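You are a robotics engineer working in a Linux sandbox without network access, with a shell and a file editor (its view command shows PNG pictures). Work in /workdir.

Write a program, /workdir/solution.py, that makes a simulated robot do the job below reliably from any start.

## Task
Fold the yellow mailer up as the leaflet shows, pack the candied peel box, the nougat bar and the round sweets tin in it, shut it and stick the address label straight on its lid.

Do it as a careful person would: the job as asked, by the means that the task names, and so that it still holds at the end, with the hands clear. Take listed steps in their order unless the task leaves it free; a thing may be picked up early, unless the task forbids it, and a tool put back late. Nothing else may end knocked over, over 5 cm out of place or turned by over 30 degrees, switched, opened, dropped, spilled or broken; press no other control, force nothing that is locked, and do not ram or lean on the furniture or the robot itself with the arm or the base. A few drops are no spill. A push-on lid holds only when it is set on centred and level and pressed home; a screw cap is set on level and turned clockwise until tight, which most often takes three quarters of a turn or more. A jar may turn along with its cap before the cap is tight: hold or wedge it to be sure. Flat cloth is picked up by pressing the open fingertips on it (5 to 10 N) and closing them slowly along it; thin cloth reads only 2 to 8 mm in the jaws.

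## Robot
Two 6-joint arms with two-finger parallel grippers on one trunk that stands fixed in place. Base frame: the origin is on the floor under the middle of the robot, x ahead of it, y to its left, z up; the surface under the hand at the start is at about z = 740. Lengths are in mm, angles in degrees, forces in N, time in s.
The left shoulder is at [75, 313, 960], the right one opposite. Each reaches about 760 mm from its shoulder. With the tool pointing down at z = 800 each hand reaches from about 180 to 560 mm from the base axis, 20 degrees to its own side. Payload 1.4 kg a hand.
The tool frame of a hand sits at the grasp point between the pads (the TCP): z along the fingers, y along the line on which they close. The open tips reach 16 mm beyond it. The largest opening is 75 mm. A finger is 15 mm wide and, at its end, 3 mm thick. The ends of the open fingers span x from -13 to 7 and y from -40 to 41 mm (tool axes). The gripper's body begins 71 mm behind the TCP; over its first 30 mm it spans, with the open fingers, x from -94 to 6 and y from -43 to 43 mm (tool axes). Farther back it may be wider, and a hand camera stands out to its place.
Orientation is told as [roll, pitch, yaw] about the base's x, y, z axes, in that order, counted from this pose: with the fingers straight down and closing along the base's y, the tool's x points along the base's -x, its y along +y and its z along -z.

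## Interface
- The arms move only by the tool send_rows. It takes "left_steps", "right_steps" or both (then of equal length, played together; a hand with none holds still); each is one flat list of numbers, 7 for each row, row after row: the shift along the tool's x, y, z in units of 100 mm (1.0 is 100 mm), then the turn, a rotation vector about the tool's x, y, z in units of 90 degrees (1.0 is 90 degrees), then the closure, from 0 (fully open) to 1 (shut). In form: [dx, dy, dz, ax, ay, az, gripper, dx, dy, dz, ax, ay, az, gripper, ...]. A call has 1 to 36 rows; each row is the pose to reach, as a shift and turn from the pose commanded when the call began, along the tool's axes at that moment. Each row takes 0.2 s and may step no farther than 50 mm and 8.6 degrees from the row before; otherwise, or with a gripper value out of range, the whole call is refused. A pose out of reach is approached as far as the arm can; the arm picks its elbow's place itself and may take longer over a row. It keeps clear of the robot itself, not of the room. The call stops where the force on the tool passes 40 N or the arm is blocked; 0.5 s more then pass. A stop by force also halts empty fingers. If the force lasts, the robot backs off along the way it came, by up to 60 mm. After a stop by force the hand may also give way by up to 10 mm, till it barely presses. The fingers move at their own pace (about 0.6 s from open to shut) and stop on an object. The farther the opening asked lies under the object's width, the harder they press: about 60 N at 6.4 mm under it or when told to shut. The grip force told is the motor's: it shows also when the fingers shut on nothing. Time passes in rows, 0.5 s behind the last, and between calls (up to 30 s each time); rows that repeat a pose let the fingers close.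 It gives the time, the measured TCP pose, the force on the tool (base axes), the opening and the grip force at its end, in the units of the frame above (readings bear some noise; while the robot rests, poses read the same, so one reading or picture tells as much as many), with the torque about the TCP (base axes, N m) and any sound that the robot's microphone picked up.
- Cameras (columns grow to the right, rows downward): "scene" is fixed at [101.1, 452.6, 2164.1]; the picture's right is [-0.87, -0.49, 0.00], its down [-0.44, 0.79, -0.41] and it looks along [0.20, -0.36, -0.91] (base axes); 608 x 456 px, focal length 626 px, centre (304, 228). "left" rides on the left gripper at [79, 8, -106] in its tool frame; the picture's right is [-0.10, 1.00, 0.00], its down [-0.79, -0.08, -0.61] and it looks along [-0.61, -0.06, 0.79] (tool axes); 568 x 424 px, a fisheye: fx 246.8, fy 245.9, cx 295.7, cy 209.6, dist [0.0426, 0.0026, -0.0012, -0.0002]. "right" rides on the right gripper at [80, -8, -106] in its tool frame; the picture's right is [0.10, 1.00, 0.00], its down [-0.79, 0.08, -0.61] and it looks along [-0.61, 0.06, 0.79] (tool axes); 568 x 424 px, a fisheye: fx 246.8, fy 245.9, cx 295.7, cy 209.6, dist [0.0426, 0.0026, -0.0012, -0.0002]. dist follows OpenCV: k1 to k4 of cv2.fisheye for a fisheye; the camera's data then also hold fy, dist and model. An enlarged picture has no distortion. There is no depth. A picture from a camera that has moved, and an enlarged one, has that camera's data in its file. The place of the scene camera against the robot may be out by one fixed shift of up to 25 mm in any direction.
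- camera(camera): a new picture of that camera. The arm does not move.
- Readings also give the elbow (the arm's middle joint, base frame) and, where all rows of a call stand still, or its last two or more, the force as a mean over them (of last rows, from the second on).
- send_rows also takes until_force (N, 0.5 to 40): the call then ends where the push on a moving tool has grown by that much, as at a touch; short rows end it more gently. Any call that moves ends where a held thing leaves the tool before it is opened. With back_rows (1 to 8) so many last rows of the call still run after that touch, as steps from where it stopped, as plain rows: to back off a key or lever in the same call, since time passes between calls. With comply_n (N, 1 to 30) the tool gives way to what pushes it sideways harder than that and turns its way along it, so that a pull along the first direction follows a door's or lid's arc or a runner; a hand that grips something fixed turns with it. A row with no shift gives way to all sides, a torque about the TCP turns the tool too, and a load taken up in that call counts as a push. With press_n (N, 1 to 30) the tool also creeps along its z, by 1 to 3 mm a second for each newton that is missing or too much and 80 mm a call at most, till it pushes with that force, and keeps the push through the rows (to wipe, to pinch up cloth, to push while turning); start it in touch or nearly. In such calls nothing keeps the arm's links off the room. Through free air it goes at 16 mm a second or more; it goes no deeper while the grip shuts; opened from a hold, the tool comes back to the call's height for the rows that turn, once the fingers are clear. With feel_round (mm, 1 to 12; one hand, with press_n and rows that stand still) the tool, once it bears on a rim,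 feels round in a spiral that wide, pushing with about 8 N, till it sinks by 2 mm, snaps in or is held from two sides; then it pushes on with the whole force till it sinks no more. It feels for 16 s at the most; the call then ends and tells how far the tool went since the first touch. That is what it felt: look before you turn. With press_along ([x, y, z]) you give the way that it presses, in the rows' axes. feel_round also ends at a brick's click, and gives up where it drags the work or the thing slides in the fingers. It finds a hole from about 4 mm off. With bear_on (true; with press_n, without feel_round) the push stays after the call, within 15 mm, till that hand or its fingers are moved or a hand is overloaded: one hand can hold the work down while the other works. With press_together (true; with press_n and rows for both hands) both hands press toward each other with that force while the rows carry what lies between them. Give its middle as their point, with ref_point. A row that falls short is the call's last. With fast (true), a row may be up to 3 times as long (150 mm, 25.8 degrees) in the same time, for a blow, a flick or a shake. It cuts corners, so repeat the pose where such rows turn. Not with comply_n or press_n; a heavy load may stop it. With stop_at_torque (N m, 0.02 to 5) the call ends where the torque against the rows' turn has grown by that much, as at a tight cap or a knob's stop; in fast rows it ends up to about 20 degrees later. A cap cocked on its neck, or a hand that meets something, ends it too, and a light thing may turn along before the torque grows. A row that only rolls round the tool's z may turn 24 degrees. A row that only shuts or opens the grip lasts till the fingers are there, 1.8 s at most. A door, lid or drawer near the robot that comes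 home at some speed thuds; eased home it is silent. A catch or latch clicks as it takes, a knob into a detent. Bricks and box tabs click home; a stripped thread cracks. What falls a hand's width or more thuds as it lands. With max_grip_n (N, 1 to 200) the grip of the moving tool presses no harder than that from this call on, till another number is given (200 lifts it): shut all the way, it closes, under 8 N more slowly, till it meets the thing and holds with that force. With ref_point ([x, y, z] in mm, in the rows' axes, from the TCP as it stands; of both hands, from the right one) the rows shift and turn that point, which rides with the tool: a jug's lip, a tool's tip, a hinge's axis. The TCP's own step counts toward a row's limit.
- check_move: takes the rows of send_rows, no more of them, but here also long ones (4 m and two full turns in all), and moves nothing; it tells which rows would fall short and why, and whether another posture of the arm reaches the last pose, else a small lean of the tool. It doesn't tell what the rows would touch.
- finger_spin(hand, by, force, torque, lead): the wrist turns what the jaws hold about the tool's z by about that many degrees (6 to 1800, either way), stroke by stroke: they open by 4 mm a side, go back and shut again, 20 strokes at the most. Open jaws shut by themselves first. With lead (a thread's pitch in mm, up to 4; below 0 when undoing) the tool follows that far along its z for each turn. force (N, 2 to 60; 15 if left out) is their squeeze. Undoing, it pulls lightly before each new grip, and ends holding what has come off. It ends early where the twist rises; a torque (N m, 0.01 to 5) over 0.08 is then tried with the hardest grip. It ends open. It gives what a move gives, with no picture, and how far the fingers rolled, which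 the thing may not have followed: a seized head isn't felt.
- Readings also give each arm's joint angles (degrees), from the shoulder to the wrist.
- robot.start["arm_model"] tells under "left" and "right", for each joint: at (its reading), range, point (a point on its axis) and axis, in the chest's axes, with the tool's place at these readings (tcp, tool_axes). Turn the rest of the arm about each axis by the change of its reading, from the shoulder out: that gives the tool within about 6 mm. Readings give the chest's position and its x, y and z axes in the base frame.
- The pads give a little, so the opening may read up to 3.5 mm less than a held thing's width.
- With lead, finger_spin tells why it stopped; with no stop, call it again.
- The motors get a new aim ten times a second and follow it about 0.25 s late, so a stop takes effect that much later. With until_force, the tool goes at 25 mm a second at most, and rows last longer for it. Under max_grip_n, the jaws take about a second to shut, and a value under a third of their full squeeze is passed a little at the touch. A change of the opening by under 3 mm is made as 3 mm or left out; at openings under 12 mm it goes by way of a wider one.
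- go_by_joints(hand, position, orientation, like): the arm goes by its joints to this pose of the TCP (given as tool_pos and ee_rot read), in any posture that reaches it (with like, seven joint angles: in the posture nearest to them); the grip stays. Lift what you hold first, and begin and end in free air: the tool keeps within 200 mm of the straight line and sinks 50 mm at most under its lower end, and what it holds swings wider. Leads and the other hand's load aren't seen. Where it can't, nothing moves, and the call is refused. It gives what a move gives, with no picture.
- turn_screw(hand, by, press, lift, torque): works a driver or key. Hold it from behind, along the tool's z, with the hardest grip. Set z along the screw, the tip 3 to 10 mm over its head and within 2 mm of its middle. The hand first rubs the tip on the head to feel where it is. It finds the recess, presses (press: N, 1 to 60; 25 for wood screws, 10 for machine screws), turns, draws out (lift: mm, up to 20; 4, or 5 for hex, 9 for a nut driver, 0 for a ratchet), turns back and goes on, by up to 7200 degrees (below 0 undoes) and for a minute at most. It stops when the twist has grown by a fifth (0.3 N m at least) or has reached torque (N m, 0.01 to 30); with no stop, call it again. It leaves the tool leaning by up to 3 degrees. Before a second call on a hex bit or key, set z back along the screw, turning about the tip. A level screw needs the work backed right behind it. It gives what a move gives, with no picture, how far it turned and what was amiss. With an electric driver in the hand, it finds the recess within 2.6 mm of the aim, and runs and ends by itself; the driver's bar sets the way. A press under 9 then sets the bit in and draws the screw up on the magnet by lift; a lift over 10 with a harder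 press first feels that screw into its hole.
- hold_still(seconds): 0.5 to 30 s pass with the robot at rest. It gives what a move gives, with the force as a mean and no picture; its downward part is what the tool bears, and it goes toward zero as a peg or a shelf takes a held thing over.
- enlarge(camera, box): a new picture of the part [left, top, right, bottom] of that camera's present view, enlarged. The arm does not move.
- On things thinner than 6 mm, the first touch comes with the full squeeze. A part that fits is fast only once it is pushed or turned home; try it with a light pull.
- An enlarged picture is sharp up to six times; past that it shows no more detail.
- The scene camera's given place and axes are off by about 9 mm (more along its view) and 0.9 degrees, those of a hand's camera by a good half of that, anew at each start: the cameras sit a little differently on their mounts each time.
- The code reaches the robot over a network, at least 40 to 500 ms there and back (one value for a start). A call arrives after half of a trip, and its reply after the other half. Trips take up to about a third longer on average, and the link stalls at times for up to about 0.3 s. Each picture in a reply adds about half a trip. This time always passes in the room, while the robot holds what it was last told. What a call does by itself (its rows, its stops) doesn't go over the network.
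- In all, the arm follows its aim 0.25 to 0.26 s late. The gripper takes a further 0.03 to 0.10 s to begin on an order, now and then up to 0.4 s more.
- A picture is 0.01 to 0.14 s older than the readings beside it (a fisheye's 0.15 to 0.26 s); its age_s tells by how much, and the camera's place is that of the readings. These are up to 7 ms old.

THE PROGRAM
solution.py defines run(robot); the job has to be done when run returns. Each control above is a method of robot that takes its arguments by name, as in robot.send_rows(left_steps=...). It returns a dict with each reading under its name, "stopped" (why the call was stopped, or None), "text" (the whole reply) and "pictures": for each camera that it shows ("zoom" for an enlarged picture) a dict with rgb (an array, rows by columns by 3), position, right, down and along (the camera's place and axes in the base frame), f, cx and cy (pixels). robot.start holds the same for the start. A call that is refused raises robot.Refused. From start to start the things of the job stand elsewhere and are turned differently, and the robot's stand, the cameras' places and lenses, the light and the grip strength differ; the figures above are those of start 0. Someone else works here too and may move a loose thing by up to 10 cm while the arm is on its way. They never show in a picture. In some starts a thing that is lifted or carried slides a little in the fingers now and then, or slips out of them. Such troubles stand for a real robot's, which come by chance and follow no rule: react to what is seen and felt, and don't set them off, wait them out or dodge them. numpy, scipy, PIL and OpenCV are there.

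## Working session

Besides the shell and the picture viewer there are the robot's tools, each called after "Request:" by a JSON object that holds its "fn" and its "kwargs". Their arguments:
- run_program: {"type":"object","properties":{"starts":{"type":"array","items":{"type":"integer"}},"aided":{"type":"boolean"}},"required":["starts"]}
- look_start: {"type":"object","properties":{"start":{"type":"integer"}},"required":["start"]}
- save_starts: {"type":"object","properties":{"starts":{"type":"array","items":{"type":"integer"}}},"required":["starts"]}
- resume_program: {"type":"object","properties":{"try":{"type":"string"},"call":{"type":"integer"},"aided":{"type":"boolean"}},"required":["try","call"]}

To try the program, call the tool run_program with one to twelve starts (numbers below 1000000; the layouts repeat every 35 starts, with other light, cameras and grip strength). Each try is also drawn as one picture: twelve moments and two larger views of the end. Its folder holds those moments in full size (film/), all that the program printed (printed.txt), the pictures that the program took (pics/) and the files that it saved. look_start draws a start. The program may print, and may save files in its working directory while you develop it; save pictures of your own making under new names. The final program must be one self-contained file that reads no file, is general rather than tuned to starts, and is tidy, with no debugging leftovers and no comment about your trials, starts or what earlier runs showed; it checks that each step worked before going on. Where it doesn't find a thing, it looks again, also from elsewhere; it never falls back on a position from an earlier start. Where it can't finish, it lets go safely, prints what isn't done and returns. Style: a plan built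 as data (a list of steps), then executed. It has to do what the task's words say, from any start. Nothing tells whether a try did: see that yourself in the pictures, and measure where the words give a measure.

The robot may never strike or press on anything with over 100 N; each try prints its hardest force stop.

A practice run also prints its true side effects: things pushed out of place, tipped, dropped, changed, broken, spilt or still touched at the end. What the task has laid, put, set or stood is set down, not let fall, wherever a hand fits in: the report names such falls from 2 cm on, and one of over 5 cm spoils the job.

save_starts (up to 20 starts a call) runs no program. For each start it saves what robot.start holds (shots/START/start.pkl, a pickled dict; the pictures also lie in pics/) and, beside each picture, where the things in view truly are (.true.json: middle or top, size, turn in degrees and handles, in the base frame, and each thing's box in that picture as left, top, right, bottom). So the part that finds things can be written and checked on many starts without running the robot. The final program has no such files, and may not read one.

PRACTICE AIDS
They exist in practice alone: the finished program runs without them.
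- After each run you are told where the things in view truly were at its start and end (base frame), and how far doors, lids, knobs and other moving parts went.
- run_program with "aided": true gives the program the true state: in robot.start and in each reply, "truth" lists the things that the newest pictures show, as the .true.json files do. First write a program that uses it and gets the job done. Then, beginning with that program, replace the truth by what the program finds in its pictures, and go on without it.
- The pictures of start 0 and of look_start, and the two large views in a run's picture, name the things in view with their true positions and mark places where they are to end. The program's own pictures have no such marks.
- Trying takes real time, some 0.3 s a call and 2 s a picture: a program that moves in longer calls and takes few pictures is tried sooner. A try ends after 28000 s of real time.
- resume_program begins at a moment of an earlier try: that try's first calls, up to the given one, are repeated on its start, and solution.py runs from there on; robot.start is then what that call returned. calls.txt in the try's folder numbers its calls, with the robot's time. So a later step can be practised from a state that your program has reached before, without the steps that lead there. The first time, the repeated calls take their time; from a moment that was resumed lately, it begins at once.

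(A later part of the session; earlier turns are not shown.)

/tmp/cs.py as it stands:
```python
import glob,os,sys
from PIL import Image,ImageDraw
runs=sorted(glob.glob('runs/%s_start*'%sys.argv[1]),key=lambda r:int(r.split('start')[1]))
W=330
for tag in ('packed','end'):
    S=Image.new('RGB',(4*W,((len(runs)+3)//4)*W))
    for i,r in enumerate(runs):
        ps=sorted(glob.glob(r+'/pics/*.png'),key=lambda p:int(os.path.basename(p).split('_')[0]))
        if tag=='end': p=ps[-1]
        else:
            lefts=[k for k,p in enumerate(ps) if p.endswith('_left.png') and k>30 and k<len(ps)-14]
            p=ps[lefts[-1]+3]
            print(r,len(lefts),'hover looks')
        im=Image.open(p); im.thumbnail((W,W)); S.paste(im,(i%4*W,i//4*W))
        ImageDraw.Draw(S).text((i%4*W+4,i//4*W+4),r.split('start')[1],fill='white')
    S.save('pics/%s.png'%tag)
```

View /workdir/pics/t.png

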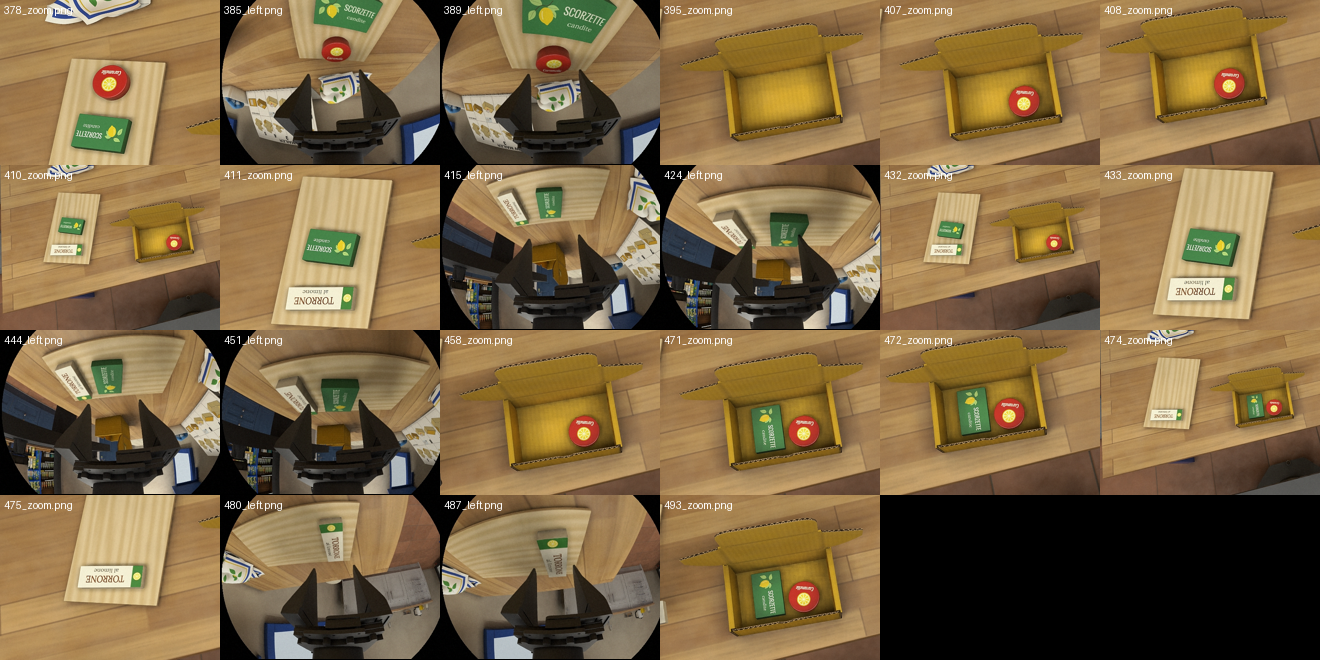

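Request:
{"fn": "run_program", "kwargs": {"starts": [245,246,247,248,249,250,251,252,253,254,255,256]}}

```text
start 245: the program ran to its end; ended at 1095 s after 564 calls; force stops 1, the hardest at 40 N; side effects: none; picture: runs/098_start245/film.png
truly, at the start (base frame, mm): yellow mailer middle [423.0, -43.0, 741.0], turned -100.0 degrees; candied peel box middle [534.0, 341.0, 757.0], turned -175.0 degrees; yellow mailer inside top [427.0, -44.0, 743.0], turned -100.0 degrees; nougat bar middle [547.0, 262.0, 757.0], turned -168.0 degrees; round sweets tin middle [522.0, 420.0, 757.0], turned -171.0 degrees; address label middle [373.0, -462.0, 815.0], turned -88.0 degrees; label feeder middle [416.0, -460.0, 777.0], turned -88.0 degrees; yellow mailer right inner wall middle [386.0, -244.0, 741.0], turned to 0.0 degrees (shut 90.0, open 0.0); yellow mailer right wall top middle [393.0, -206.0, 741.0], turned to 0.0 degrees (shut 90.0, open 0.0); yellow mailer right outer wall middle [400.0, -166.0, 741.0], turned to -0.0 degrees (shut 90.0, open 0.0); yellow mailer right front ear middle [316.0, -135.0, 741.0], turned to -0.0 degrees (shut 90.0, open 0.0); order board middle [534.0, 341.0, 744.0], turned -171.0 degrees; yellow mailer right back ear middle [491.0, -167.0, 741.0], turned to 0.0 degrees (shut 90.0, open 0.0)
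truly, at the end (base frame, mm): yellow mailer middle [423.0, 15.0, 741.0], turned -66.0 degrees; nougat bar middle [418.0, 17.0, 768.0], turned 113.0 degrees; address label middle [432.0, -5.0, 814.0], turned -68.0 degrees; label feeder middle [416.0, -460.0, 777.0], turned -88.0 degrees; order board middle [534.0, 341.0, 744.0], turned -171.0 degrees; yellow mailer left wall top middle [389.0, 93.0, 815.0], turned to 89.7 degrees (shut 90.0, open 0.0); yellow mailer left outer wall middle [388.0, 96.0, 778.0], turned to 89.6 degrees (shut 90.0, open 0.0)
truly, parts that move: yellow mailer right inner wall turns from 90 (shut) to 0 (open) degrees: 0 at the start, 0 to 131.9 on the way, 91.1 at the end; yellow mailer right wall top turns from 90 (shut) to 0 (open) degrees: 0 at the start, -0.4 to 88.9 on the way, 88.3 at the end; yellow mailer right outer wall turns from 90 (shut) to 0 (open) degrees: -0 at the start, -0 to 90.4 on the way, 89.6 at the end; yellow mailer right front ear turns from 90 (shut) to 0 (open) degrees: -0 at the start, -6.2 to 163 on the way, 89.7 at the end; yellow mailer right back ear turns from 90 (shut) to 0 (open) degrees: 0 at the start, -9.2 to 156.7 on the way, 89.5 at the end; yellow mailer left inner wall turns from 90 (shut) to 0 (open) degrees: 0 at the start, 0 to 126.2 on the way, 89.7 at the end; yellow mailer left front ear turns from 90 (shut) to 0 (open) degrees: -0 at the start, -6.2 to 160.7 on the way, 89.5 at the end; yellow mailer left outer wall turns from 90 (shut) to 0 (open) degrees: -0 at the start, -0 to 90.6 on the way, 89.6 at the end
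The mailer is folded, packed, shut and labelled.

start 246: the program ran to its end; ended at 1167 s after 544 calls; force stops 0; side effects: none; picture: runs/098_start246/film.png
truly, at the start (base frame, mm): yellow mailer middle [364.0, -58.0, 741.0], turned -70.0 degrees; candied peel box middle [401.0, 362.0, 757.0], turned -128.0 degrees; yellow mailer inside top [368.0, -56.0, 743.0], turned -70.0 degrees; nougat bar middle [467.0, 317.0, 757.0], turned -121.0 degrees; round sweets tin middle [335.0, 407.0, 757.0], turned -124.0 degrees; address label middle [409.0, -397.0, 815.0], turned -105.0 degrees; yellow mailer front wall middle [279.0, -88.0, 741.0], turned to 0.0 degrees (shut 90.0, open 0.0); yellow mailer right front ear middle [317.0, -190.0, 741.0], turned to -0.0 degrees (shut 90.0, open 0.0); yellow mailer right outer wall middle [407.0, -175.0, 741.0], turned to -0.0 degrees (shut 90.0, open 0.0); yellow mailer left inner wall middle [295.0, 134.0, 741.0], turned to 0.0 degrees (shut 90.0, open 0.0); yellow mailer left wall top middle [308.0, 97.0, 741.0], turned to 0.0 degrees (shut 90.0, open 0.0); yellow mailer left front ear middle [243.0, 15.0, 741.0], turned to -0.0 degrees (shut 90.0, open 0.0); yellow mailer right wall top middle [420.0, -213.0, 741.0], turned to 0.0 degrees (shut 90.0, open 0.0); yellow mailer back wall middle [449.0, -27.0, 741.0], turned to -0.0 degrees (shut 90.0, open 0.0); yellow mailer left outer wall middle [322.0, 60.0, 741.0], turned to -0.0 degrees (shut 90.0, open 0.0); yellow mailer right back ear middle [485.0, -130.0, 741.0], turned to 0.0 degrees (shut 90.0, open 0.0)
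truly, at the end (base frame, mm): nougat bar middle [420.0, 31.0, 768.0], turned 86.0 degrees; address label middle [417.0, 8.0, 814.0], turned -92.0 degrees; label feeder middle [451.0, -409.0, 777.0], turned -105.0 degrees; order board middle [401.0, 362.0, 744.0], turned -124.0 degrees; yellow mailer left wall top middle [418.0, 113.0, 815.0], turned to 89.0 degrees (shut 90.0, open 0.0)
truly, parts that move: yellow mailer front wall turns from 90 (shut) to 0 (open) degrees: 0 at the start, 0 to 139.2 on the way, 89.3 at the end; yellow mailer right front ear turns from 90 (shut) to 0 (open) degrees: -0 at the start, -6.3 to 163.1 on the way, 89.5 at the end; yellow mailer right outer wall turns from 90 (shut) to 0 (open) degrees: -0 at the start, -0.1 to 90.4 on the way, 89.6 at the end; yellow mailer left inner wall turns from 90 (shut) to 0 (open) degrees: 0 at the start, 0 to 125.7 on the way, 90.4 at the end; yellow mailer left wall top turns from 90 (shut) to 0 (open) degrees: 0 at the start, -0.5 to 91 on the way, 89 at the end; yellow mailer left front ear turns from 90 (shut) to 0 (open) degrees: -0 at the start, -6.3 to 157.8 on the way, 89.5 at the end; yellow mailer right wall top turns from 90 (shut) to 0 (open) degrees: 0 at the start, -0.3 to 87.8 on the way, 87.4 at the end; yellow mailer back wall turns from 90 (shut) to 0 (open) degrees: -0 at the start, -0 to 140 on the way, 91 at the end
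The mailer is folded, packed, shut and labelled.

start 247: the program ran to its end; ended at 1220 s after 567 calls; force stops 0; side effects: none; picture: runs/098_start247/film.png
truly, at the start (base frame, mm): yellow mailer middle [426.0, -100.0, 741.0], turned -74.0 degrees; candied peel box middle [516.0, 342.0, 757.0], turned -22.0 degrees; yellow mailer inside top [430.0, -99.0, 743.0], turned -74.0 degrees; nougat bar middle [540.0, 419.0, 757.0], turned -15.0 degrees; round sweets tin middle [492.0, 266.0, 757.0], turned -18.0 degrees; address label middle [364.0, -429.0, 815.0], turned -81.0 degrees; label feeder middle [406.0, -422.0, 777.0], turned -81.0 degrees; yellow mailer right front ear middle [371.0, -229.0, 741.0], turned to -0.0 degrees (shut 90.0, open 0.0); order board middle [516.0, 342.0, 744.0], turned -18.0 degrees; yellow mailer right inner wall middle [482.0, -296.0, 741.0], turned to 0.0 degrees (shut 90.0, open 0.0); yellow mailer right wall top middle [472.0, -258.0, 741.0], turned to 0.0 degrees (shut 90.0, open 0.0); yellow mailer right outer wall middle [461.0, -220.0, 741.0], turned to -0.0 degrees (shut 90.0, open 0.0); yellow mailer front wall middle [339.0, -125.0, 741.0], turned to 0.0 degrees (shut 90.0, open 0.0)
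truly, at the end (base frame, mm): yellow mailer middle [395.0, 4.0, 741.0], turned -68.0 degrees; nougat bar middle [389.0, 5.0, 768.0], turned -68.0 degrees; address label middle [404.0, -13.0, 814.0], turned -67.0 degrees; label feeder middle [406.0, -422.0, 777.0], turned -81.0 degrees; order board middle [516.0, 342.0, 744.0], turned -18.0 degrees; yellow mailer left wall top middle [363.0, 83.0, 815.0], turned to 88.4 degrees (shut 90.0, open 0.0); yellow mailer left outer wall middle [361.0, 86.0, 778.0], turned to 89.6 degrees (shut 90.0, open 0.0)
truly, parts that move: yellow mailer right front ear turns from 90 (shut) to 0 (open) degrees: -0 at the start, -6.1 to 162.8 on the way, 89.6 at the end; yellow mailer right inner wall turns from 90 (shut) to 0 (open) degrees: 0 at the start, 0 to 132.4 on the way, 91.5 at the end; yellow mailer right wall top turns from 90 (shut) to 0 (open) degrees: 0 at the start, -0.4 to 89.3 on the way, 87.9 at the end; yellow mailer right outer wall turns from 90 (shut) to 0 (open) degrees: -0 at the start, -0.1 to 90.4 on the way, 89.6 at the end; yellow mailer front wall turns from 90 (shut) to 0 (open) degrees: 0 at the start, 0 to 139.1 on the way, 89.3 at the end; yellow mailer left outer wall turns from 90 (shut) to 0 (open) degrees: -0 at the start, -0 to 90.5 on the way, 89.6 at the end; yellow mailer left wall top turns from 90 (shut) to 0 (open) degrees: 0 at the start, -0.4 to 90.5 on the way, 88.4 at the end; yellow mailer left front ear turns from 90 (shut) to 0 (open) degrees: -0 at the start, -6.1 to 159.3 on the way, 89.5 at the end
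The mailer is folded, packed, shut and labelled.

start 248: the program ran to its end; ended at 1124 s after 544 calls; force stops 0; side effects: none; picture: runs/098_start248/film.png
truly, at the start (base frame, mm): yellow mailer middle [444.0, -46.0, 741.0], turned -58.0 degrees; candied peel box middle [415.0, 360.0, 757.0], turned 104.0 degrees; yellow mailer inside top [448.0, -44.0, 743.0], turned -58.0 degrees; nougat bar middle [339.0, 335.0, 757.0], turned 111.0 degrees; round sweets tin middle [491.0, 385.0, 757.0], turned 108.0 degrees; address label middle [469.0, -386.0, 815.0], turned -90.0 degrees; label feeder middle [512.0, -386.0, 777.0], turned -90.0 degrees; order board middle [415.0, 360.0, 744.0], turned 108.0 degrees; yellow mailer right front ear middle [427.0, -186.0, 741.0], turned to -0.0 degrees (shut 90.0, open 0.0); yellow mailer right inner wall middle [553.0, -218.0, 741.0], turned to 0.0 degrees (shut 90.0, open 0.0); yellow mailer front wall middle [368.0, -94.0, 741.0], turned to 0.0 degrees (shut 90.0, open 0.0); yellow mailer right wall top middle [533.0, -185.0, 741.0], turned to 0.0 degrees (shut 90.0, open 0.0); yellow mailer right outer wall middle [511.0, -152.0, 741.0], turned to -0.0 degrees (shut 90.0, open 0.0)
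truly, at the end (base frame, mm): yellow mailer middle [403.0, 16.0, 741.0], turned -94.0 degrees; nougat bar middle [401.0, 18.0, 768.0], turned 86.0 degrees; address label middle [407.0, -5.0, 814.0], turned -94.0 degrees; order board middle [415.0, 360.0, 744.0], turned 108.0 degrees; label feeder middle [511.0, -386.0, 777.0], turned -90.0 degrees; yellow mailer left wall top middle [409.0, 101.0, 815.0], turned to 87.9 degrees (shut 90.0, open 0.0); yellow mailer left front ear middle [378.0, 103.0, 777.0], turned to 89.5 degrees (shut 90.0, open 0.0); yellow mailer left outer wall middle [409.0, 104.0, 778.0], turned to 89.6 degrees (shut 90.0, open 0.0); yellow mailer left inner wall middle [408.0, 97.0, 779.0], turned to 91.6 degrees (shut 90.0, open 0.0); yellow mailer left lid wing middle [410.0, 92.0, 785.0], turned to 90.8 degrees (shut 90.0, open 0.0)
truly, parts that move: yellow mailer right front ear turns from 90 (shut) to 0 (open) degrees: -0 at the start, -6.7 to 163.4 on the way, 89.6 at the end; yellow mailer right inner wall turns from 90 (shut) to 0 (open) degrees: 0 at the start, 0 to 132.2 on the way, 90.4 at the end; yellow mailer front wall turns from 90 (shut) to 0 (open) degrees: 0 at the start, 0 to 139.7 on the way, 89.3 at the end; yellow mailer right wall top turns from 90 (shut) to 0 (open) degrees: 0 at the start, -0.5 to 89.3 on the way, 89.1 at the end; yellow mailer right outer wall turns from 90 (shut) to 0 (open) degrees: -0 at the start, -0.1 to 90.4 on the way, 89.6 at the end; yellow mailer left inner wall turns from 90 (shut) to 0 (open) degrees: 0 at the start, 0 to 125.2 on the way, 91.6 at the end; yellow mailer left wall top turns from 90 (shut) to 0 (open) degrees: 0 at the start, -0.6 to 89.7 on the way, 87.9 at the end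; yellow mailer left outer wall turns from 90 (shut) to 0 (open) degrees: -0 at the start, -0 to 90.8 on the way, 89.6 at the end
The mailer is folded, packed, shut and labelled.

start 249: the program ran to its end; ended at 1107 s after 556 calls; force stops 1, the hardest at 40 N; side effects: none; picture: runs/098_start249/film.png
truly, at the start (base frame, mm): yellow mailer middle [312.0, 138.0, 741.0], turned -106.0 degrees; candied peel box middle [298.0, 523.0, 757.0], turned -96.0 degrees; yellow mailer inside top [316.0, 137.0, 743.0], turned -106.0 degrees; nougat bar middle [378.0, 520.0, 757.0], turned -89.0 degrees; round sweets tin middle [219.0, 526.0, 757.0], turned -92.0 degrees; address label middle [332.0, -235.0, 815.0], turned -85.0 degrees; yellow mailer right outer wall middle [278.0, 18.0, 741.0], turned to -0.0 degrees (shut 90.0, open 0.0); yellow mailer right wall top middle [267.0, -20.0, 741.0], turned to 0.0 degrees (shut 90.0, open 0.0); yellow mailer right front ear middle [197.0, 58.0, 741.0], turned to -0.0 degrees (shut 90.0, open 0.0); yellow mailer right inner wall middle [256.0, -58.0, 741.0], turned to 0.0 degrees (shut 90.0, open 0.0); yellow mailer right back ear middle [368.0, 9.0, 741.0], turned to 0.0 degrees (shut 90.0, open 0.0); yellow mailer front wall middle [226.0, 163.0, 741.0], turned to 0.0 degrees (shut 90.0, open 0.0); yellow mailer back wall middle [400.0, 113.0, 741.0], turned to -0.0 degrees (shut 90.0, open 0.0); yellow mailer right lid wing middle [456.0, -11.0, 741.0], turned to 0.0 degrees (shut 90.0, open 0.0); yellow mailer left front ear middle [257.0, 268.0, 741.0], turned to -0.0 degrees (shut 90.0, open 0.0); yellow mailer left inner wall middle [369.0, 335.0, 741.0], turned to 0.0 degrees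 (shut 90.0, open 0.0)
truly, at the end (base frame, mm): yellow mailer middle [398.0, 9.0, 741.0], turned -91.0 degrees; address label middle [400.0, -12.0, 814.0], turned -91.0 degrees; order board middle [299.0, 523.0, 744.0], turned -92.0 degrees; label feeder middle [375.0, -231.0, 777.0], turned -85.0 degrees; yellow mailer left wall top middle [399.0, 94.0, 815.0], turned to 89.2 degrees (shut 90.0, open 0.0); yellow mailer left front ear middle [369.0, 94.0, 777.0], turned to 89.5 degrees (shut 90.0, open 0.0); lemon-print tea towel middle [630.0, 428.0, 763.0], its own corners [[583.0, 539.0, 741.0], [635.0, 480.0, 741.0], [747.0, 386.0, 741.0], [560.0, 473.0, 741.0]], 19% lying open; yellow mailer left outer wall middle [400.0, 97.0, 778.0], turned to 89.6 degrees (shut 90.0, open 0.0)
truly, parts that move: yellow mailer right outer wall turns from 90 (shut) to 0 (open) degrees: -0 at the start, -0 to 90.4 on the way, 89.6 at the end; yellow mailer right wall top turns from 90 (shut) to 0 (open) degrees: 0 at the start, -0.1 to 90.3 on the way, 90.1 at the end; yellow mailer right front ear turns from 90 (shut) to 0 (open) degrees: -0 at the start, -3.9 to 164.2 on the way, 89.8 at the end; yellow mailer right inner wall turns from 90 (shut) to 0 (open) degrees: 0 at the start, 0 to 134 on the way, 89.3 at the end; yellow mailer right back ear turns from 90 (shut) to 0 (open) degrees: 0 at the start, -9.6 to 170.3 on the way, 89.8 at the end; yellow mailer front wall turns from 90 (shut) to 0 (open) degrees: 0 at the start, 0 to 137.7 on the way, 89.3 at the end; yellow mailer back wall turns from 90 (shut) to 0 (open) degrees: -0 at the start, -0 to 140.9 on the way, 91 at the end; yellow mailer right lid wing turns from 90 (shut) to 0 (open) degrees: 0 at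 the start, -1 to 157.6 on the way, 92.7 at the end
The mailer is folded, packed, shut and labelled.

start 250: the program ran to its end; ended at 1208 s after 613 calls; force stops 0; side effects: none; picture: runs/098_start250/film.png
truly, at the start (base frame, mm): yellow mailer middle [391.0, 70.0, 741.0], turned -109.0 degrees; candied peel box middle [471.0, 428.0, 757.0], turned -22.0 degrees; yellow mailer inside top [395.0, 69.0, 743.0], turned -109.0 degrees; nougat bar middle [496.0, 504.0, 757.0], turned -15.0 degrees; round sweets tin middle [445.0, 352.0, 757.0], turned -18.0 degrees; address label middle [383.0, -334.0, 815.0], turned -84.0 degrees; yellow mailer right front ear middle [271.0, -3.0, 741.0], turned to -0.0 degrees (shut 90.0, open 0.0); yellow mailer right outer wall middle [350.0, -48.0, 741.0], turned to -0.0 degrees (shut 90.0, open 0.0); yellow mailer right wall top middle [336.0, -86.0, 741.0], turned to 0.0 degrees (shut 90.0, open 0.0); yellow mailer right inner wall middle [323.0, -123.0, 741.0], turned to 0.0 degrees (shut 90.0, open 0.0); yellow mailer front wall middle [306.0, 100.0, 741.0], turned to 0.0 degrees (shut 90.0, open 0.0); yellow mailer right back ear middle [439.0, -63.0, 741.0], turned to 0.0 degrees (shut 90.0, open 0.0); yellow mailer back wall middle [477.0, 40.0, 741.0], turned to -0.0 degrees (shut 90.0, open 0.0); yellow mailer left front ear middle [343.0, 202.0, 741.0], turned to -0.0 degrees (shut 90.0, open 0.0); yellow mailer right lid wing middle [525.0, -88.0, 741.0], turned to 0.0 degrees (shut 90.0, open 0.0); yellow mailer left outer wall middle [432.0, 188.0, 741.0], turned to -0.0 degrees (shut 90.0, open 0.0)
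truly, at the end (base frame, mm): yellow mailer middle [409.0, 10.0, 741.0], turned -67.0 degrees; nougat bar middle [400.0, 14.0, 768.0], turned -67.0 degrees; address label middle [420.0, -6.0, 814.0], turned -66.0 degrees; label feeder middle [425.0, -329.0, 777.0], turned -84.0 degrees; order board middle [471.0, 428.0, 744.0], turned -19.0 degrees; yellow mailer left wall top middle [376.0, 88.0, 815.0], turned to 88.9 degrees (shut 90.0, open 0.0); yellow mailer left outer wall middle [374.0, 91.0, 778.0], turned to 89.6 degrees (shut 90.0, open 0.0)
truly, parts that move: yellow mailer right front ear turns from 90 (shut) to 0 (open) degrees: -0 at the start, -6.7 to 163.3 on the way, 89.6 at the end; yellow mailer right outer wall turns from 90 (shut) to 0 (open) degrees: -0 at the start, -0 to 90.4 on the way, 89.6 at the end; yellow mailer right wall top turns from 90 (shut) to 0 (open) degrees: 0 at the start, -0.6 to 89.8 on the way, 89.1 at the end; yellow mailer right inner wall turns from 90 (shut) to 0 (open) degrees: 0 at the start, 0 to 132.6 on the way, 90.4 at the end; yellow mailer front wall turns from 90 (shut) to 0 (open) degrees: 0 at the start, 0 to 139.7 on the way, 89.3 at the end; yellow mailer right back ear turns from 90 (shut) to 0 (open) degrees: 0 at the start, -6.7 to 161.6 on the way, 89.5 at the end; yellow mailer back wall turns from 90 (shut) to 0 (open) degrees: -0 at the start, -0 to 139.5 on the way, 91 at the end; yellow mailer left front ear turns from 90 (shut) to 0 (open) degrees: -0 at the start, -6.7 to 162.7 on the way, 89.5 at the end
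The mailer is folded, packed, shut and labelled.

start 251: the program ran to its end; ended at 1197 s after 552 calls; force stops 0; side effects: none; picture: runs/098_start251/film.png
truly, at the start (base frame, mm): yellow mailer middle [356.0, 56.0, 741.0], turned -71.0 degrees; candied peel box middle [445.0, 373.0, 757.0], turned 95.0 degrees; yellow mailer inside top [360.0, 57.0, 743.0], turned -71.0 degrees; nougat bar middle [366.0, 359.0, 757.0], turned 102.0 degrees; round sweets tin middle [524.0, 386.0, 757.0], turned 99.0 degrees; address label middle [416.0, -367.0, 815.0], turned -83.0 degrees; yellow mailer front wall middle [271.0, 27.0, 741.0], turned to -0.0 degrees (shut 90.0, open 0.0); yellow mailer right front ear middle [307.0, -76.0, 741.0], turned to -0.0 degrees (shut 90.0, open 0.0); yellow mailer left inner wall middle [291.0, 249.0, 741.0], turned to 0.0 degrees (shut 90.0, open 0.0); yellow mailer left wall top middle [303.0, 212.0, 741.0], turned to 0.0 degrees (shut 90.0, open 0.0); order board middle [445.0, 373.0, 744.0], turned 99.0 degrees; yellow mailer right outer wall middle [396.0, -63.0, 741.0], turned to -0.0 degrees (shut 90.0, open 0.0); yellow mailer left front ear middle [237.0, 131.0, 741.0], turned to -0.0 degrees (shut 90.0, open 0.0); yellow mailer left outer wall middle [316.0, 174.0, 741.0], turned to -0.0 degrees (shut 90.0, open 0.0); yellow mailer right wall top middle [409.0, -100.0, 741.0], turned to 0.0 degrees (shut 90.0, open 0.0); yellow mailer left back ear middle [406.0, 188.0, 741.0], turned to 0.0 degrees (shut 90.0, open 0.0)
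truly, at the end (base frame, mm): nougat bar middle [390.0, 6.0, 768.0], turned 89.0 degrees; address label middle [400.0, -12.0, 814.0], turned -90.0 degrees; order board middle [446.0, 373.0, 744.0], turned 99.0 degrees; label feeder middle [459.0, -362.0, 777.0], turned -83.0 degrees; yellow mailer left wall top middle [397.0, 88.0, 815.0], turned to 89.2 degrees (shut 90.0, open 0.0); yellow mailer left outer wall middle [397.0, 91.0, 778.0], turned to 89.6 degrees (shut 90.0, open 0.0)
truly, parts that move: yellow mailer front wall turns from 90 (shut) to 0 (open) degrees: -0 at the start, -0 to 139.3 on the way, 89.3 at the end; yellow mailer right front ear turns from 90 (shut) to 0 (open) degrees: -0 at the start, -6.5 to 162.9 on the way, 89.6 at the end; yellow mailer left inner wall turns from 90 (shut) to 0 (open) degrees: 0 at the start, 0 to 124.9 on the way, 90.3 at the end; yellow mailer left wall top turns from 90 (shut) to 0 (open) degrees: 0 at the start, -0.4 to 91 on the way, 89.2 at the end; yellow mailer right outer wall turns from 90 (shut) to 0 (open) degrees: -0 at the start, -0.1 to 90.4 on the way, 89.6 at the end; yellow mailer left front ear turns from 90 (shut) to 0 (open) degrees: -0 at the start, -6.5 to 168 on the way, 89.5 at the end; yellow mailer left outer wall turns from 90 (shut) to 0 (open) degrees: -0 at the start, -0 to 91.2 on the way, 89.6 at the end; yellow mailer right wall top turns from 90 (shut) to 0 (open) degrees: 0 at the start, -0.4 to 89.6 on the way, 89.1 at the end
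The mailer is folded, packed, shut and labelled.

start 252: the program ran to its end; ended at 1159 s after 552 calls; force stops 0; side effects: none; picture: runs/098_start252/film.png
truly, at the start (base frame, mm): yellow mailer middle [415.0, -40.0, 741.0], turned -110.0 degrees; candied peel box middle [424.0, 333.0, 757.0], turned -100.0 degrees; yellow mailer inside top [419.0, -41.0, 743.0], turned -110.0 degrees; nougat bar middle [504.0, 325.0, 757.0], turned -93.0 degrees; round sweets tin middle [344.0, 341.0, 757.0], turned -96.0 degrees; address label middle [445.0, -431.0, 815.0], turned -78.0 degrees; yellow mailer right front ear middle [294.0, -112.0, 741.0], turned to -0.0 degrees (shut 90.0, open 0.0); yellow mailer right outer wall middle [372.0, -157.0, 741.0], turned to -0.0 degrees (shut 90.0, open 0.0); yellow mailer front wall middle [331.0, -9.0, 741.0], turned to 0.0 degrees (shut 90.0, open 0.0); yellow mailer right wall top middle [359.0, -195.0, 741.0], turned to 0.0 degrees (shut 90.0, open 0.0); yellow mailer right inner wall middle [345.0, -231.0, 741.0], turned to 0.0 degrees (shut 90.0, open 0.0); order board middle [424.0, 333.0, 744.0], turned -96.0 degrees; yellow mailer left front ear middle [369.0, 93.0, 741.0], turned to -0.0 degrees (shut 90.0, open 0.0); yellow mailer right back ear middle [461.0, -173.0, 741.0], turned to 0.0 degrees (shut 90.0, open 0.0); yellow mailer left inner wall middle [485.0, 152.0, 741.0], turned to 0.0 degrees (shut 90.0, open 0.0); yellow mailer back wall middle [500.0, -71.0, 741.0], turned to -0.0 degrees (shut 90.0, open 0.0)
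truly, at the end (base frame, mm): yellow mailer middle [412.0, 1.0, 741.0], turned -68.0 degrees; nougat bar middle [403.0, 2.0, 768.0], turned 111.0 degrees; address label middle [423.0, -19.0, 814.0], turned -69.0 degrees; order board middle [424.0, 333.0, 744.0], turned -95.0 degrees; label feeder middle [488.0, -422.0, 777.0], turned -78.0 degrees; yellow mailer left wall top middle [381.0, 80.0, 815.0], turned to 89.8 degrees (shut 90.0, open 0.0)
truly, parts that move: yellow mailer right front ear turns from 90 (shut) to 0 (open) degrees: -0 at the start, -6.7 to 162.8 on the way, 89.6 at the end; yellow mailer right outer wall turns from 90 (shut) to 0 (open) degrees: -0 at the start, -0.1 to 90.4 on the way, 89.6 at the end; yellow mailer front wall turns from 90 (shut) to 0 (open) degrees: 0 at the start, 0 to 139.8 on the way, 89.3 at the end; yellow mailer right wall top turns from 90 (shut) to 0 (open) degrees: 0 at the start, -0.4 to 89.9 on the way, 89.4 at the end; yellow mailer right inner wall turns from 90 (shut) to 0 (open) degrees: 0 at the start, 0 to 133.1 on the way, 90 at the end; yellow mailer left front ear turns from 90 (shut) to 0 (open) degrees: -0 at the start, -6.7 to 166.4 on the way, 89.7 at the end; yellow mailer right back ear turns from 90 (shut) to 0 (open) degrees: 0 at the start, -6.7 to 155.3 on the way, 89.5 at the end; yellow mailer left inner wall turns from 90 (shut) to 0 (open) degrees: 0 at the start, 0 to 125 on the way, 89.7 at the end
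The mailer is folded, packed, shut and labelled.

start 253: the program ran to its end; ended at 1276 s after 605 calls; force stops 0; side effects: none; picture: runs/098_start253/film.png
truly, at the start (base frame, mm): yellow mailer middle [415.0, -6.0, 741.0], turned -105.0 degrees; candied peel box middle [537.0, 341.0, 757.0], turned -136.0 degrees; yellow mailer inside top [419.0, -7.0, 743.0], turned -105.0 degrees; nougat bar middle [596.0, 287.0, 757.0], turned -129.0 degrees; round sweets tin middle [478.0, 395.0, 757.0], turned -132.0 degrees; address label middle [448.0, -449.0, 815.0], turned -55.0 degrees; yellow mailer right front ear middle [300.0, -88.0, 741.0], turned to -0.0 degrees (shut 90.0, open 0.0); yellow mailer right outer wall middle [382.0, -127.0, 741.0], turned to -0.0 degrees (shut 90.0, open 0.0); yellow mailer right wall top middle [371.0, -165.0, 741.0], turned to 0.0 degrees (shut 90.0, open 0.0); yellow mailer front wall middle [328.0, 18.0, 741.0], turned to 0.0 degrees (shut 90.0, open 0.0); yellow mailer right inner wall middle [361.0, -203.0, 741.0], turned to 0.0 degrees (shut 90.0, open 0.0); yellow mailer right back ear middle [472.0, -135.0, 741.0], turned to 0.0 degrees (shut 90.0, open 0.0); yellow mailer back wall middle [502.0, -30.0, 741.0], turned to -0.0 degrees (shut 90.0, open 0.0); yellow mailer left front ear middle [358.0, 122.0, 741.0], turned to -0.0 degrees (shut 90.0, open 0.0); yellow mailer left outer wall middle [448.0, 114.0, 741.0], turned to -0.0 degrees (shut 90.0, open 0.0); yellow mailer right lid wing middle [560.0, -154.0, 741.0], turned to 0.0 degrees (shut 90.0, open 0.0)
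truly, at the end (base frame, mm): yellow mailer middle [399.0, -6.0, 741.0], turned -68.0 degrees; nougat bar middle [388.0, -1.0, 768.0], turned 112.0 degrees; address label middle [409.0, -26.0, 814.0], turned -68.0 degrees; label feeder middle [483.0, -425.0, 777.0], turned -55.0 degrees; order board middle [537.0, 341.0, 744.0], turned -132.0 degrees; yellow mailer left wall top middle [366.0, 73.0, 815.0], turned to 89.7 degrees (shut 90.0, open 0.0)
truly, parts that move: yellow mailer right front ear turns from 90 (shut) to 0 (open) degrees: -0 at the start, -5.6 to 162.5 on the way, 89.6 at the end; yellow mailer right outer wall turns from 90 (shut) to 0 (open) degrees: -0 at the start, -0.1 to 90.4 on the way, 89.6 at the end; yellow mailer right wall top turns from 90 (shut) to 0 (open) degrees: 0 at the start, -0.7 to 90.1 on the way, 89.8 at the end; yellow mailer front wall turns from 90 (shut) to 0 (open) degrees: 0 at the start, -0.1 to 138.8 on the way, 89.3 at the end; yellow mailer right inner wall turns from 90 (shut) to 0 (open) degrees: 0 at the start, 0 to 133.4 on the way, 89.7 at the end; yellow mailer right back ear turns from 90 (shut) to 0 (open) degrees: 0 at the start, -3.8 to 159.4 on the way, 89.5 at the end; yellow mailer back wall turns from 90 (shut) to 0 (open) degrees: -0 at the start, -0 to 137.4 on the way, 91 at the end; yellow mailer left front ear turns from 90 (shut) to 0 (open) degrees: -0 at the start, -5.6 to 164 on the way, 89.7 at the end
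The mailer is folded, packed, shut and labelled.

start 254: the program ran to its end; ended at 1238 s after 591 calls; force stops 0; side effects: none; picture: runs/098_start254/film.png
truly, at the start (base frame, mm): yellow mailer middle [435.0, 34.0, 741.0], turned -83.0 degrees; candied peel box middle [438.0, 418.0, 757.0], turned -110.0 degrees; yellow mailer inside top [439.0, 34.0, 743.0], turned -83.0 degrees; nougat bar middle [515.0, 396.0, 757.0], turned -103.0 degrees; round sweets tin middle [361.0, 440.0, 757.0], turned -106.0 degrees; address label middle [381.0, -294.0, 815.0], turned -79.0 degrees; label feeder middle [423.0, -286.0, 777.0], turned -79.0 degrees; order board middle [438.0, 418.0, 744.0], turned -106.0 degrees; yellow mailer right inner wall middle [458.0, -169.0, 741.0], turned to 0.0 degrees (shut 90.0, open 0.0); yellow mailer right wall top middle [453.0, -130.0, 741.0], turned to 0.0 degrees (shut 90.0, open 0.0); yellow mailer right front ear middle [359.0, -84.0, 741.0], turned to -0.0 degrees (shut 90.0, open 0.0); yellow mailer right outer wall middle [449.0, -90.0, 741.0], turned to -0.0 degrees (shut 90.0, open 0.0); yellow mailer left inner wall middle [412.0, 237.0, 741.0], turned to 0.0 degrees (shut 90.0, open 0.0); yellow mailer right back ear middle [536.0, -64.0, 741.0], turned to 0.0 degrees (shut 90.0, open 0.0)
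truly, at the end (base frame, mm): yellow mailer middle [418.0, 7.0, 741.0], turned -66.0 degrees; nougat bar middle [409.0, 8.0, 768.0], turned 113.0 degrees; address label middle [430.0, -10.0, 814.0], turned -66.0 degrees; order board middle [438.0, 418.0, 744.0], turned -106.0 degrees; label feeder middle [423.0, -286.0, 777.0], turned -79.0 degrees; yellow mailer left wall top middle [384.0, 85.0, 815.0], turned to 87.6 degrees (shut 90.0, open 0.0); yellow mailer left outer wall middle [383.0, 88.0, 778.0], turned to 89.6 degrees (shut 90.0, open 0.0)
truly, parts that move: yellow mailer right inner wall turns from 90 (shut) to 0 (open) degrees: 0 at the start, 0 to 106.9 on the way, 90.5 at the end; yellow mailer right wall top turns from 90 (shut) to 0 (open) degrees: 0 at the start, -0.4 to 98.2 on the way, 88.9 at the end; yellow mailer right front ear turns from 90 (shut) to 0 (open) degrees: -0 at the start, -6.7 to 163.3 on the way, 89.6 at the end; yellow mailer right outer wall turns from 90 (shut) to 0 (open) degrees: -0 at the start, -0.1 to 90.4 on the way, 89.6 at the end; yellow mailer left inner wall turns from 90 (shut) to 0 (open) degrees: 0 at the start, 0 to 128.2 on the way, 91.8 at the end; yellow mailer right back ear turns from 90 (shut) to 0 (open) degrees: 0 at the start, -7.6 to 149.9 on the way, 89.5 at the end; yellow mailer left wall top turns from 90 (shut) to 0 (open) degrees: 0 at the start, -0.5 to 89.9 on the way, 87.6 at the end; yellow mailer left front ear turns from 90 (shut) to 0 (open) degrees: -0 at the start, -6.7 to 172 on the way, 89.9 at the end
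The mailer is folded, packed, shut and labelled.

start 255: the program ran to its end; ended at 1319 s after 553 calls; force stops 0; side effects: none; picture: runs/098_start255/film.png
truly, at the start (base frame, mm): yellow mailer middle [404.0, -48.0, 741.0], turned -58.0 degrees; candied peel box middle [422.0, 312.0, 757.0], turned -164.0 degrees; yellow mailer inside top [408.0, -46.0, 743.0], turned -58.0 degrees; nougat bar middle [449.0, 237.0, 757.0], turned -157.0 degrees; round sweets tin middle [395.0, 387.0, 757.0], turned -160.0 degrees; address label middle [345.0, -495.0, 815.0], turned -62.0 degrees; yellow mailer front wall middle [328.0, -96.0, 741.0], turned to 0.0 degrees (shut 90.0, open 0.0); yellow mailer right front ear middle [387.0, -188.0, 741.0], turned to -0.0 degrees (shut 90.0, open 0.0); yellow mailer left front ear middle [271.0, -3.0, 741.0], turned to -0.0 degrees (shut 90.0, open 0.0); yellow mailer right outer wall middle [471.0, -154.0, 741.0], turned to -0.0 degrees (shut 90.0, open 0.0); yellow mailer left outer wall middle [338.0, 58.0, 741.0], turned to -0.0 degrees (shut 90.0, open 0.0); yellow mailer right wall top middle [492.0, -188.0, 741.0], turned to 0.0 degrees (shut 90.0, open 0.0); yellow mailer left wall top middle [316.0, 91.0, 741.0], turned to 0.0 degrees (shut 90.0, open 0.0); yellow mailer back wall middle [481.0, 0.0, 741.0], turned to -0.0 degrees (shut 90.0, open 0.0); yellow mailer right back ear middle [538.0, -93.0, 741.0], turned to 0.0 degrees (shut 90.0, open 0.0); yellow mailer right inner wall middle [513.0, -221.0, 741.0], turned to 0.0 degrees (shut 90.0, open 0.0)
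truly, at the end (base frame, mm): yellow mailer middle [411.0, 20.0, 741.0], turned -66.0 degrees; nougat bar middle [403.0, 22.0, 768.0], turned 115.0 degrees; address label middle [418.0, 3.0, 814.0], turned -66.0 degrees; label feeder middle [383.0, -475.0, 777.0], turned -62.0 degrees; order board middle [423.0, 312.0, 744.0], turned -160.0 degrees; yellow mailer left wall top middle [375.0, 98.0, 815.0], turned to 89.8 degrees (shut 90.0, open 0.0); yellow mailer left outer wall middle [374.0, 101.0, 778.0], turned to 89.6 degrees (shut 90.0, open 0.0)
truly, parts that move: yellow mailer front wall turns from 90 (shut) to 0 (open) degrees: 0 at the start, 0 to 138.7 on the way, 89.3 at the end; yellow mailer right front ear turns from 90 (shut) to 0 (open) degrees: -0 at the start, -5.5 to 163.3 on the way, 89.7 at the end; yellow mailer left front ear turns from 90 (shut) to 0 (open) degrees: -0 at the start, -5.5 to 163.3 on the way, 89.7 at the end; yellow mailer right outer wall turns from 90 (shut) to 0 (open) degrees: -0 at the start, -0.1 to 90.4 on the way, 89.6 at the end; yellow mailer left outer wall turns from 90 (shut) to 0 (open) degrees: -0 at the start, -0.1 to 91.4 on the way, 89.6 at the end; yellow mailer right wall top turns from 90 (shut) to 0 (open) degrees: 0 at the start, -0.4 to 89.5 on the way, 89.1 at the end; yellow mailer left wall top turns from 90 (shut) to 0 (open) degrees: 0 at the start, -0.7 to 91.4 on the way, 89.8 at the end; yellow mailer back wall turns from 90 (shut) to 0 (open) degrees: -0 at the start, -0 to 138.7 on the way, 91 at the end
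The mailer is folded, packed, shut and labelled.

start 256: the program ran to its end; ended at 1269 s after 540 calls; force stops 0; side effects: none; picture: runs/098_start256/film.png
truly, at the start (base frame, mm): yellow mailer middle [340.0, 60.0, 741.0], turned -68.0 degrees; candied peel box middle [425.0, 488.0, 757.0], turned 107.0 degrees; yellow mailer inside top [344.0, 61.0, 743.0], turned -68.0 degrees; nougat bar middle [351.0, 459.0, 757.0], turned 114.0 degrees; round sweets tin middle [500.0, 516.0, 757.0], turned 111.0 degrees; address label middle [335.0, -307.0, 815.0], turned -115.0 degrees; yellow mailer front wall middle [256.0, 26.0, 741.0], turned to 0.0 degrees (shut 90.0, open 0.0); yellow mailer right front ear middle [298.0, -74.0, 741.0], turned to -0.0 degrees (shut 90.0, open 0.0); yellow mailer left front ear middle [217.0, 128.0, 741.0], turned to -0.0 degrees (shut 90.0, open 0.0); yellow mailer right outer wall middle [386.0, -56.0, 741.0], turned to -0.0 degrees (shut 90.0, open 0.0); yellow mailer left outer wall middle [294.0, 176.0, 741.0], turned to -0.0 degrees (shut 90.0, open 0.0); yellow mailer back wall middle [424.0, 93.0, 741.0], turned to -0.0 degrees (shut 90.0, open 0.0); yellow mailer right wall top middle [401.0, -93.0, 741.0], turned to 0.0 degrees (shut 90.0, open 0.0); yellow mailer left wall top middle [279.0, 213.0, 741.0], turned to 0.0 degrees (shut 90.0, open 0.0); yellow mailer right back ear middle [463.0, -9.0, 741.0], turned to 0.0 degrees (shut 90.0, open 0.0); yellow mailer left back ear middle [383.0, 194.0, 741.0], turned to 0.0 degrees (shut 90.0, open 0.0)
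truly, at the end (base frame, mm): yellow mailer middle [396.0, -2.0, 741.0], turned -91.0 degrees; nougat bar middle [388.0, 1.0, 768.0], turned -92.0 degrees; address label middle [399.0, -17.0, 814.0], turned -90.0 degrees; label feeder middle [374.0, -325.0, 777.0], turned -115.0 degrees; order board middle [426.0, 488.0, 744.0], turned 111.0 degrees; yellow mailer left wall top middle [398.0, 84.0, 815.0], turned to 88.8 degrees (shut 90.0, open 0.0); yellow mailer left front ear middle [367.0, 84.0, 777.0], turned to 89.5 degrees (shut 90.0, open 0.0); yellow mailer right wall top middle [394.0, -87.0, 814.0], turned to 91.1 degrees (shut 90.0, open 0.0); yellow mailer left outer wall middle [398.0, 87.0, 778.0], turned to 89.6 degrees (shut 90.0, open 0.0)
truly, parts that move: yellow mailer front wall turns from 90 (shut) to 0 (open) degrees: 0 at the start, 0 to 138.6 on the way, 89.3 at the end; yellow mailer right front ear turns from 90 (shut) to 0 (open) degrees: -0 at the start, -5.3 to 163 on the way, 89.7 at the end; yellow mailer left front ear turns from 90 (shut) to 0 (open) degrees: -0 at the start, -5.3 to 172 on the way, 89.5 at the end; yellow mailer right outer wall turns from 90 (shut) to 0 (open) degrees: -0 at the start, -0.1 to 90.4 on the way, 89.6 at the end; yellow mailer left outer wall turns from 90 (shut) to 0 (open) degrees: -0 at the start, -0 to 91.5 on the way, 89.6 at the end; yellow mailer back wall turns from 90 (shut) to 0 (open) degrees: -0 at the start, -0 to 139 on the way, 91 at the end; yellow mailer right wall top turns from 90 (shut) to 0 (open) degrees: 0 at the start, -0.3 to 92.1 on the way, 91.1 at the end; yellow mailer left wall top turns from 90 (shut) to 0 (open) degrees: 0 at the start, -0.5 to 91.4 on the way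, 88.8 at the end
The mailer is folded, packed, shut and labelled.
```

```bash
cd /workdir && python3 /tmp/cs.py 098
```

```text
runs/098_start245 6 hover looks
runs/098_start246 6 hover looks
runs/098_start247 6 hover looks
runs/098_start248 6 hover looks
runs/098_start249 6 hover looks
runs/098_start250 8 hover looks
runs/098_start251 6 hover looks
runs/098_start252 6 hover looks
runs/098_start253 8 hover looks
runs/098_start254 8 hover looks
runs/098_start255 6 hover looks
runs/098_start256 6 hover looks
```

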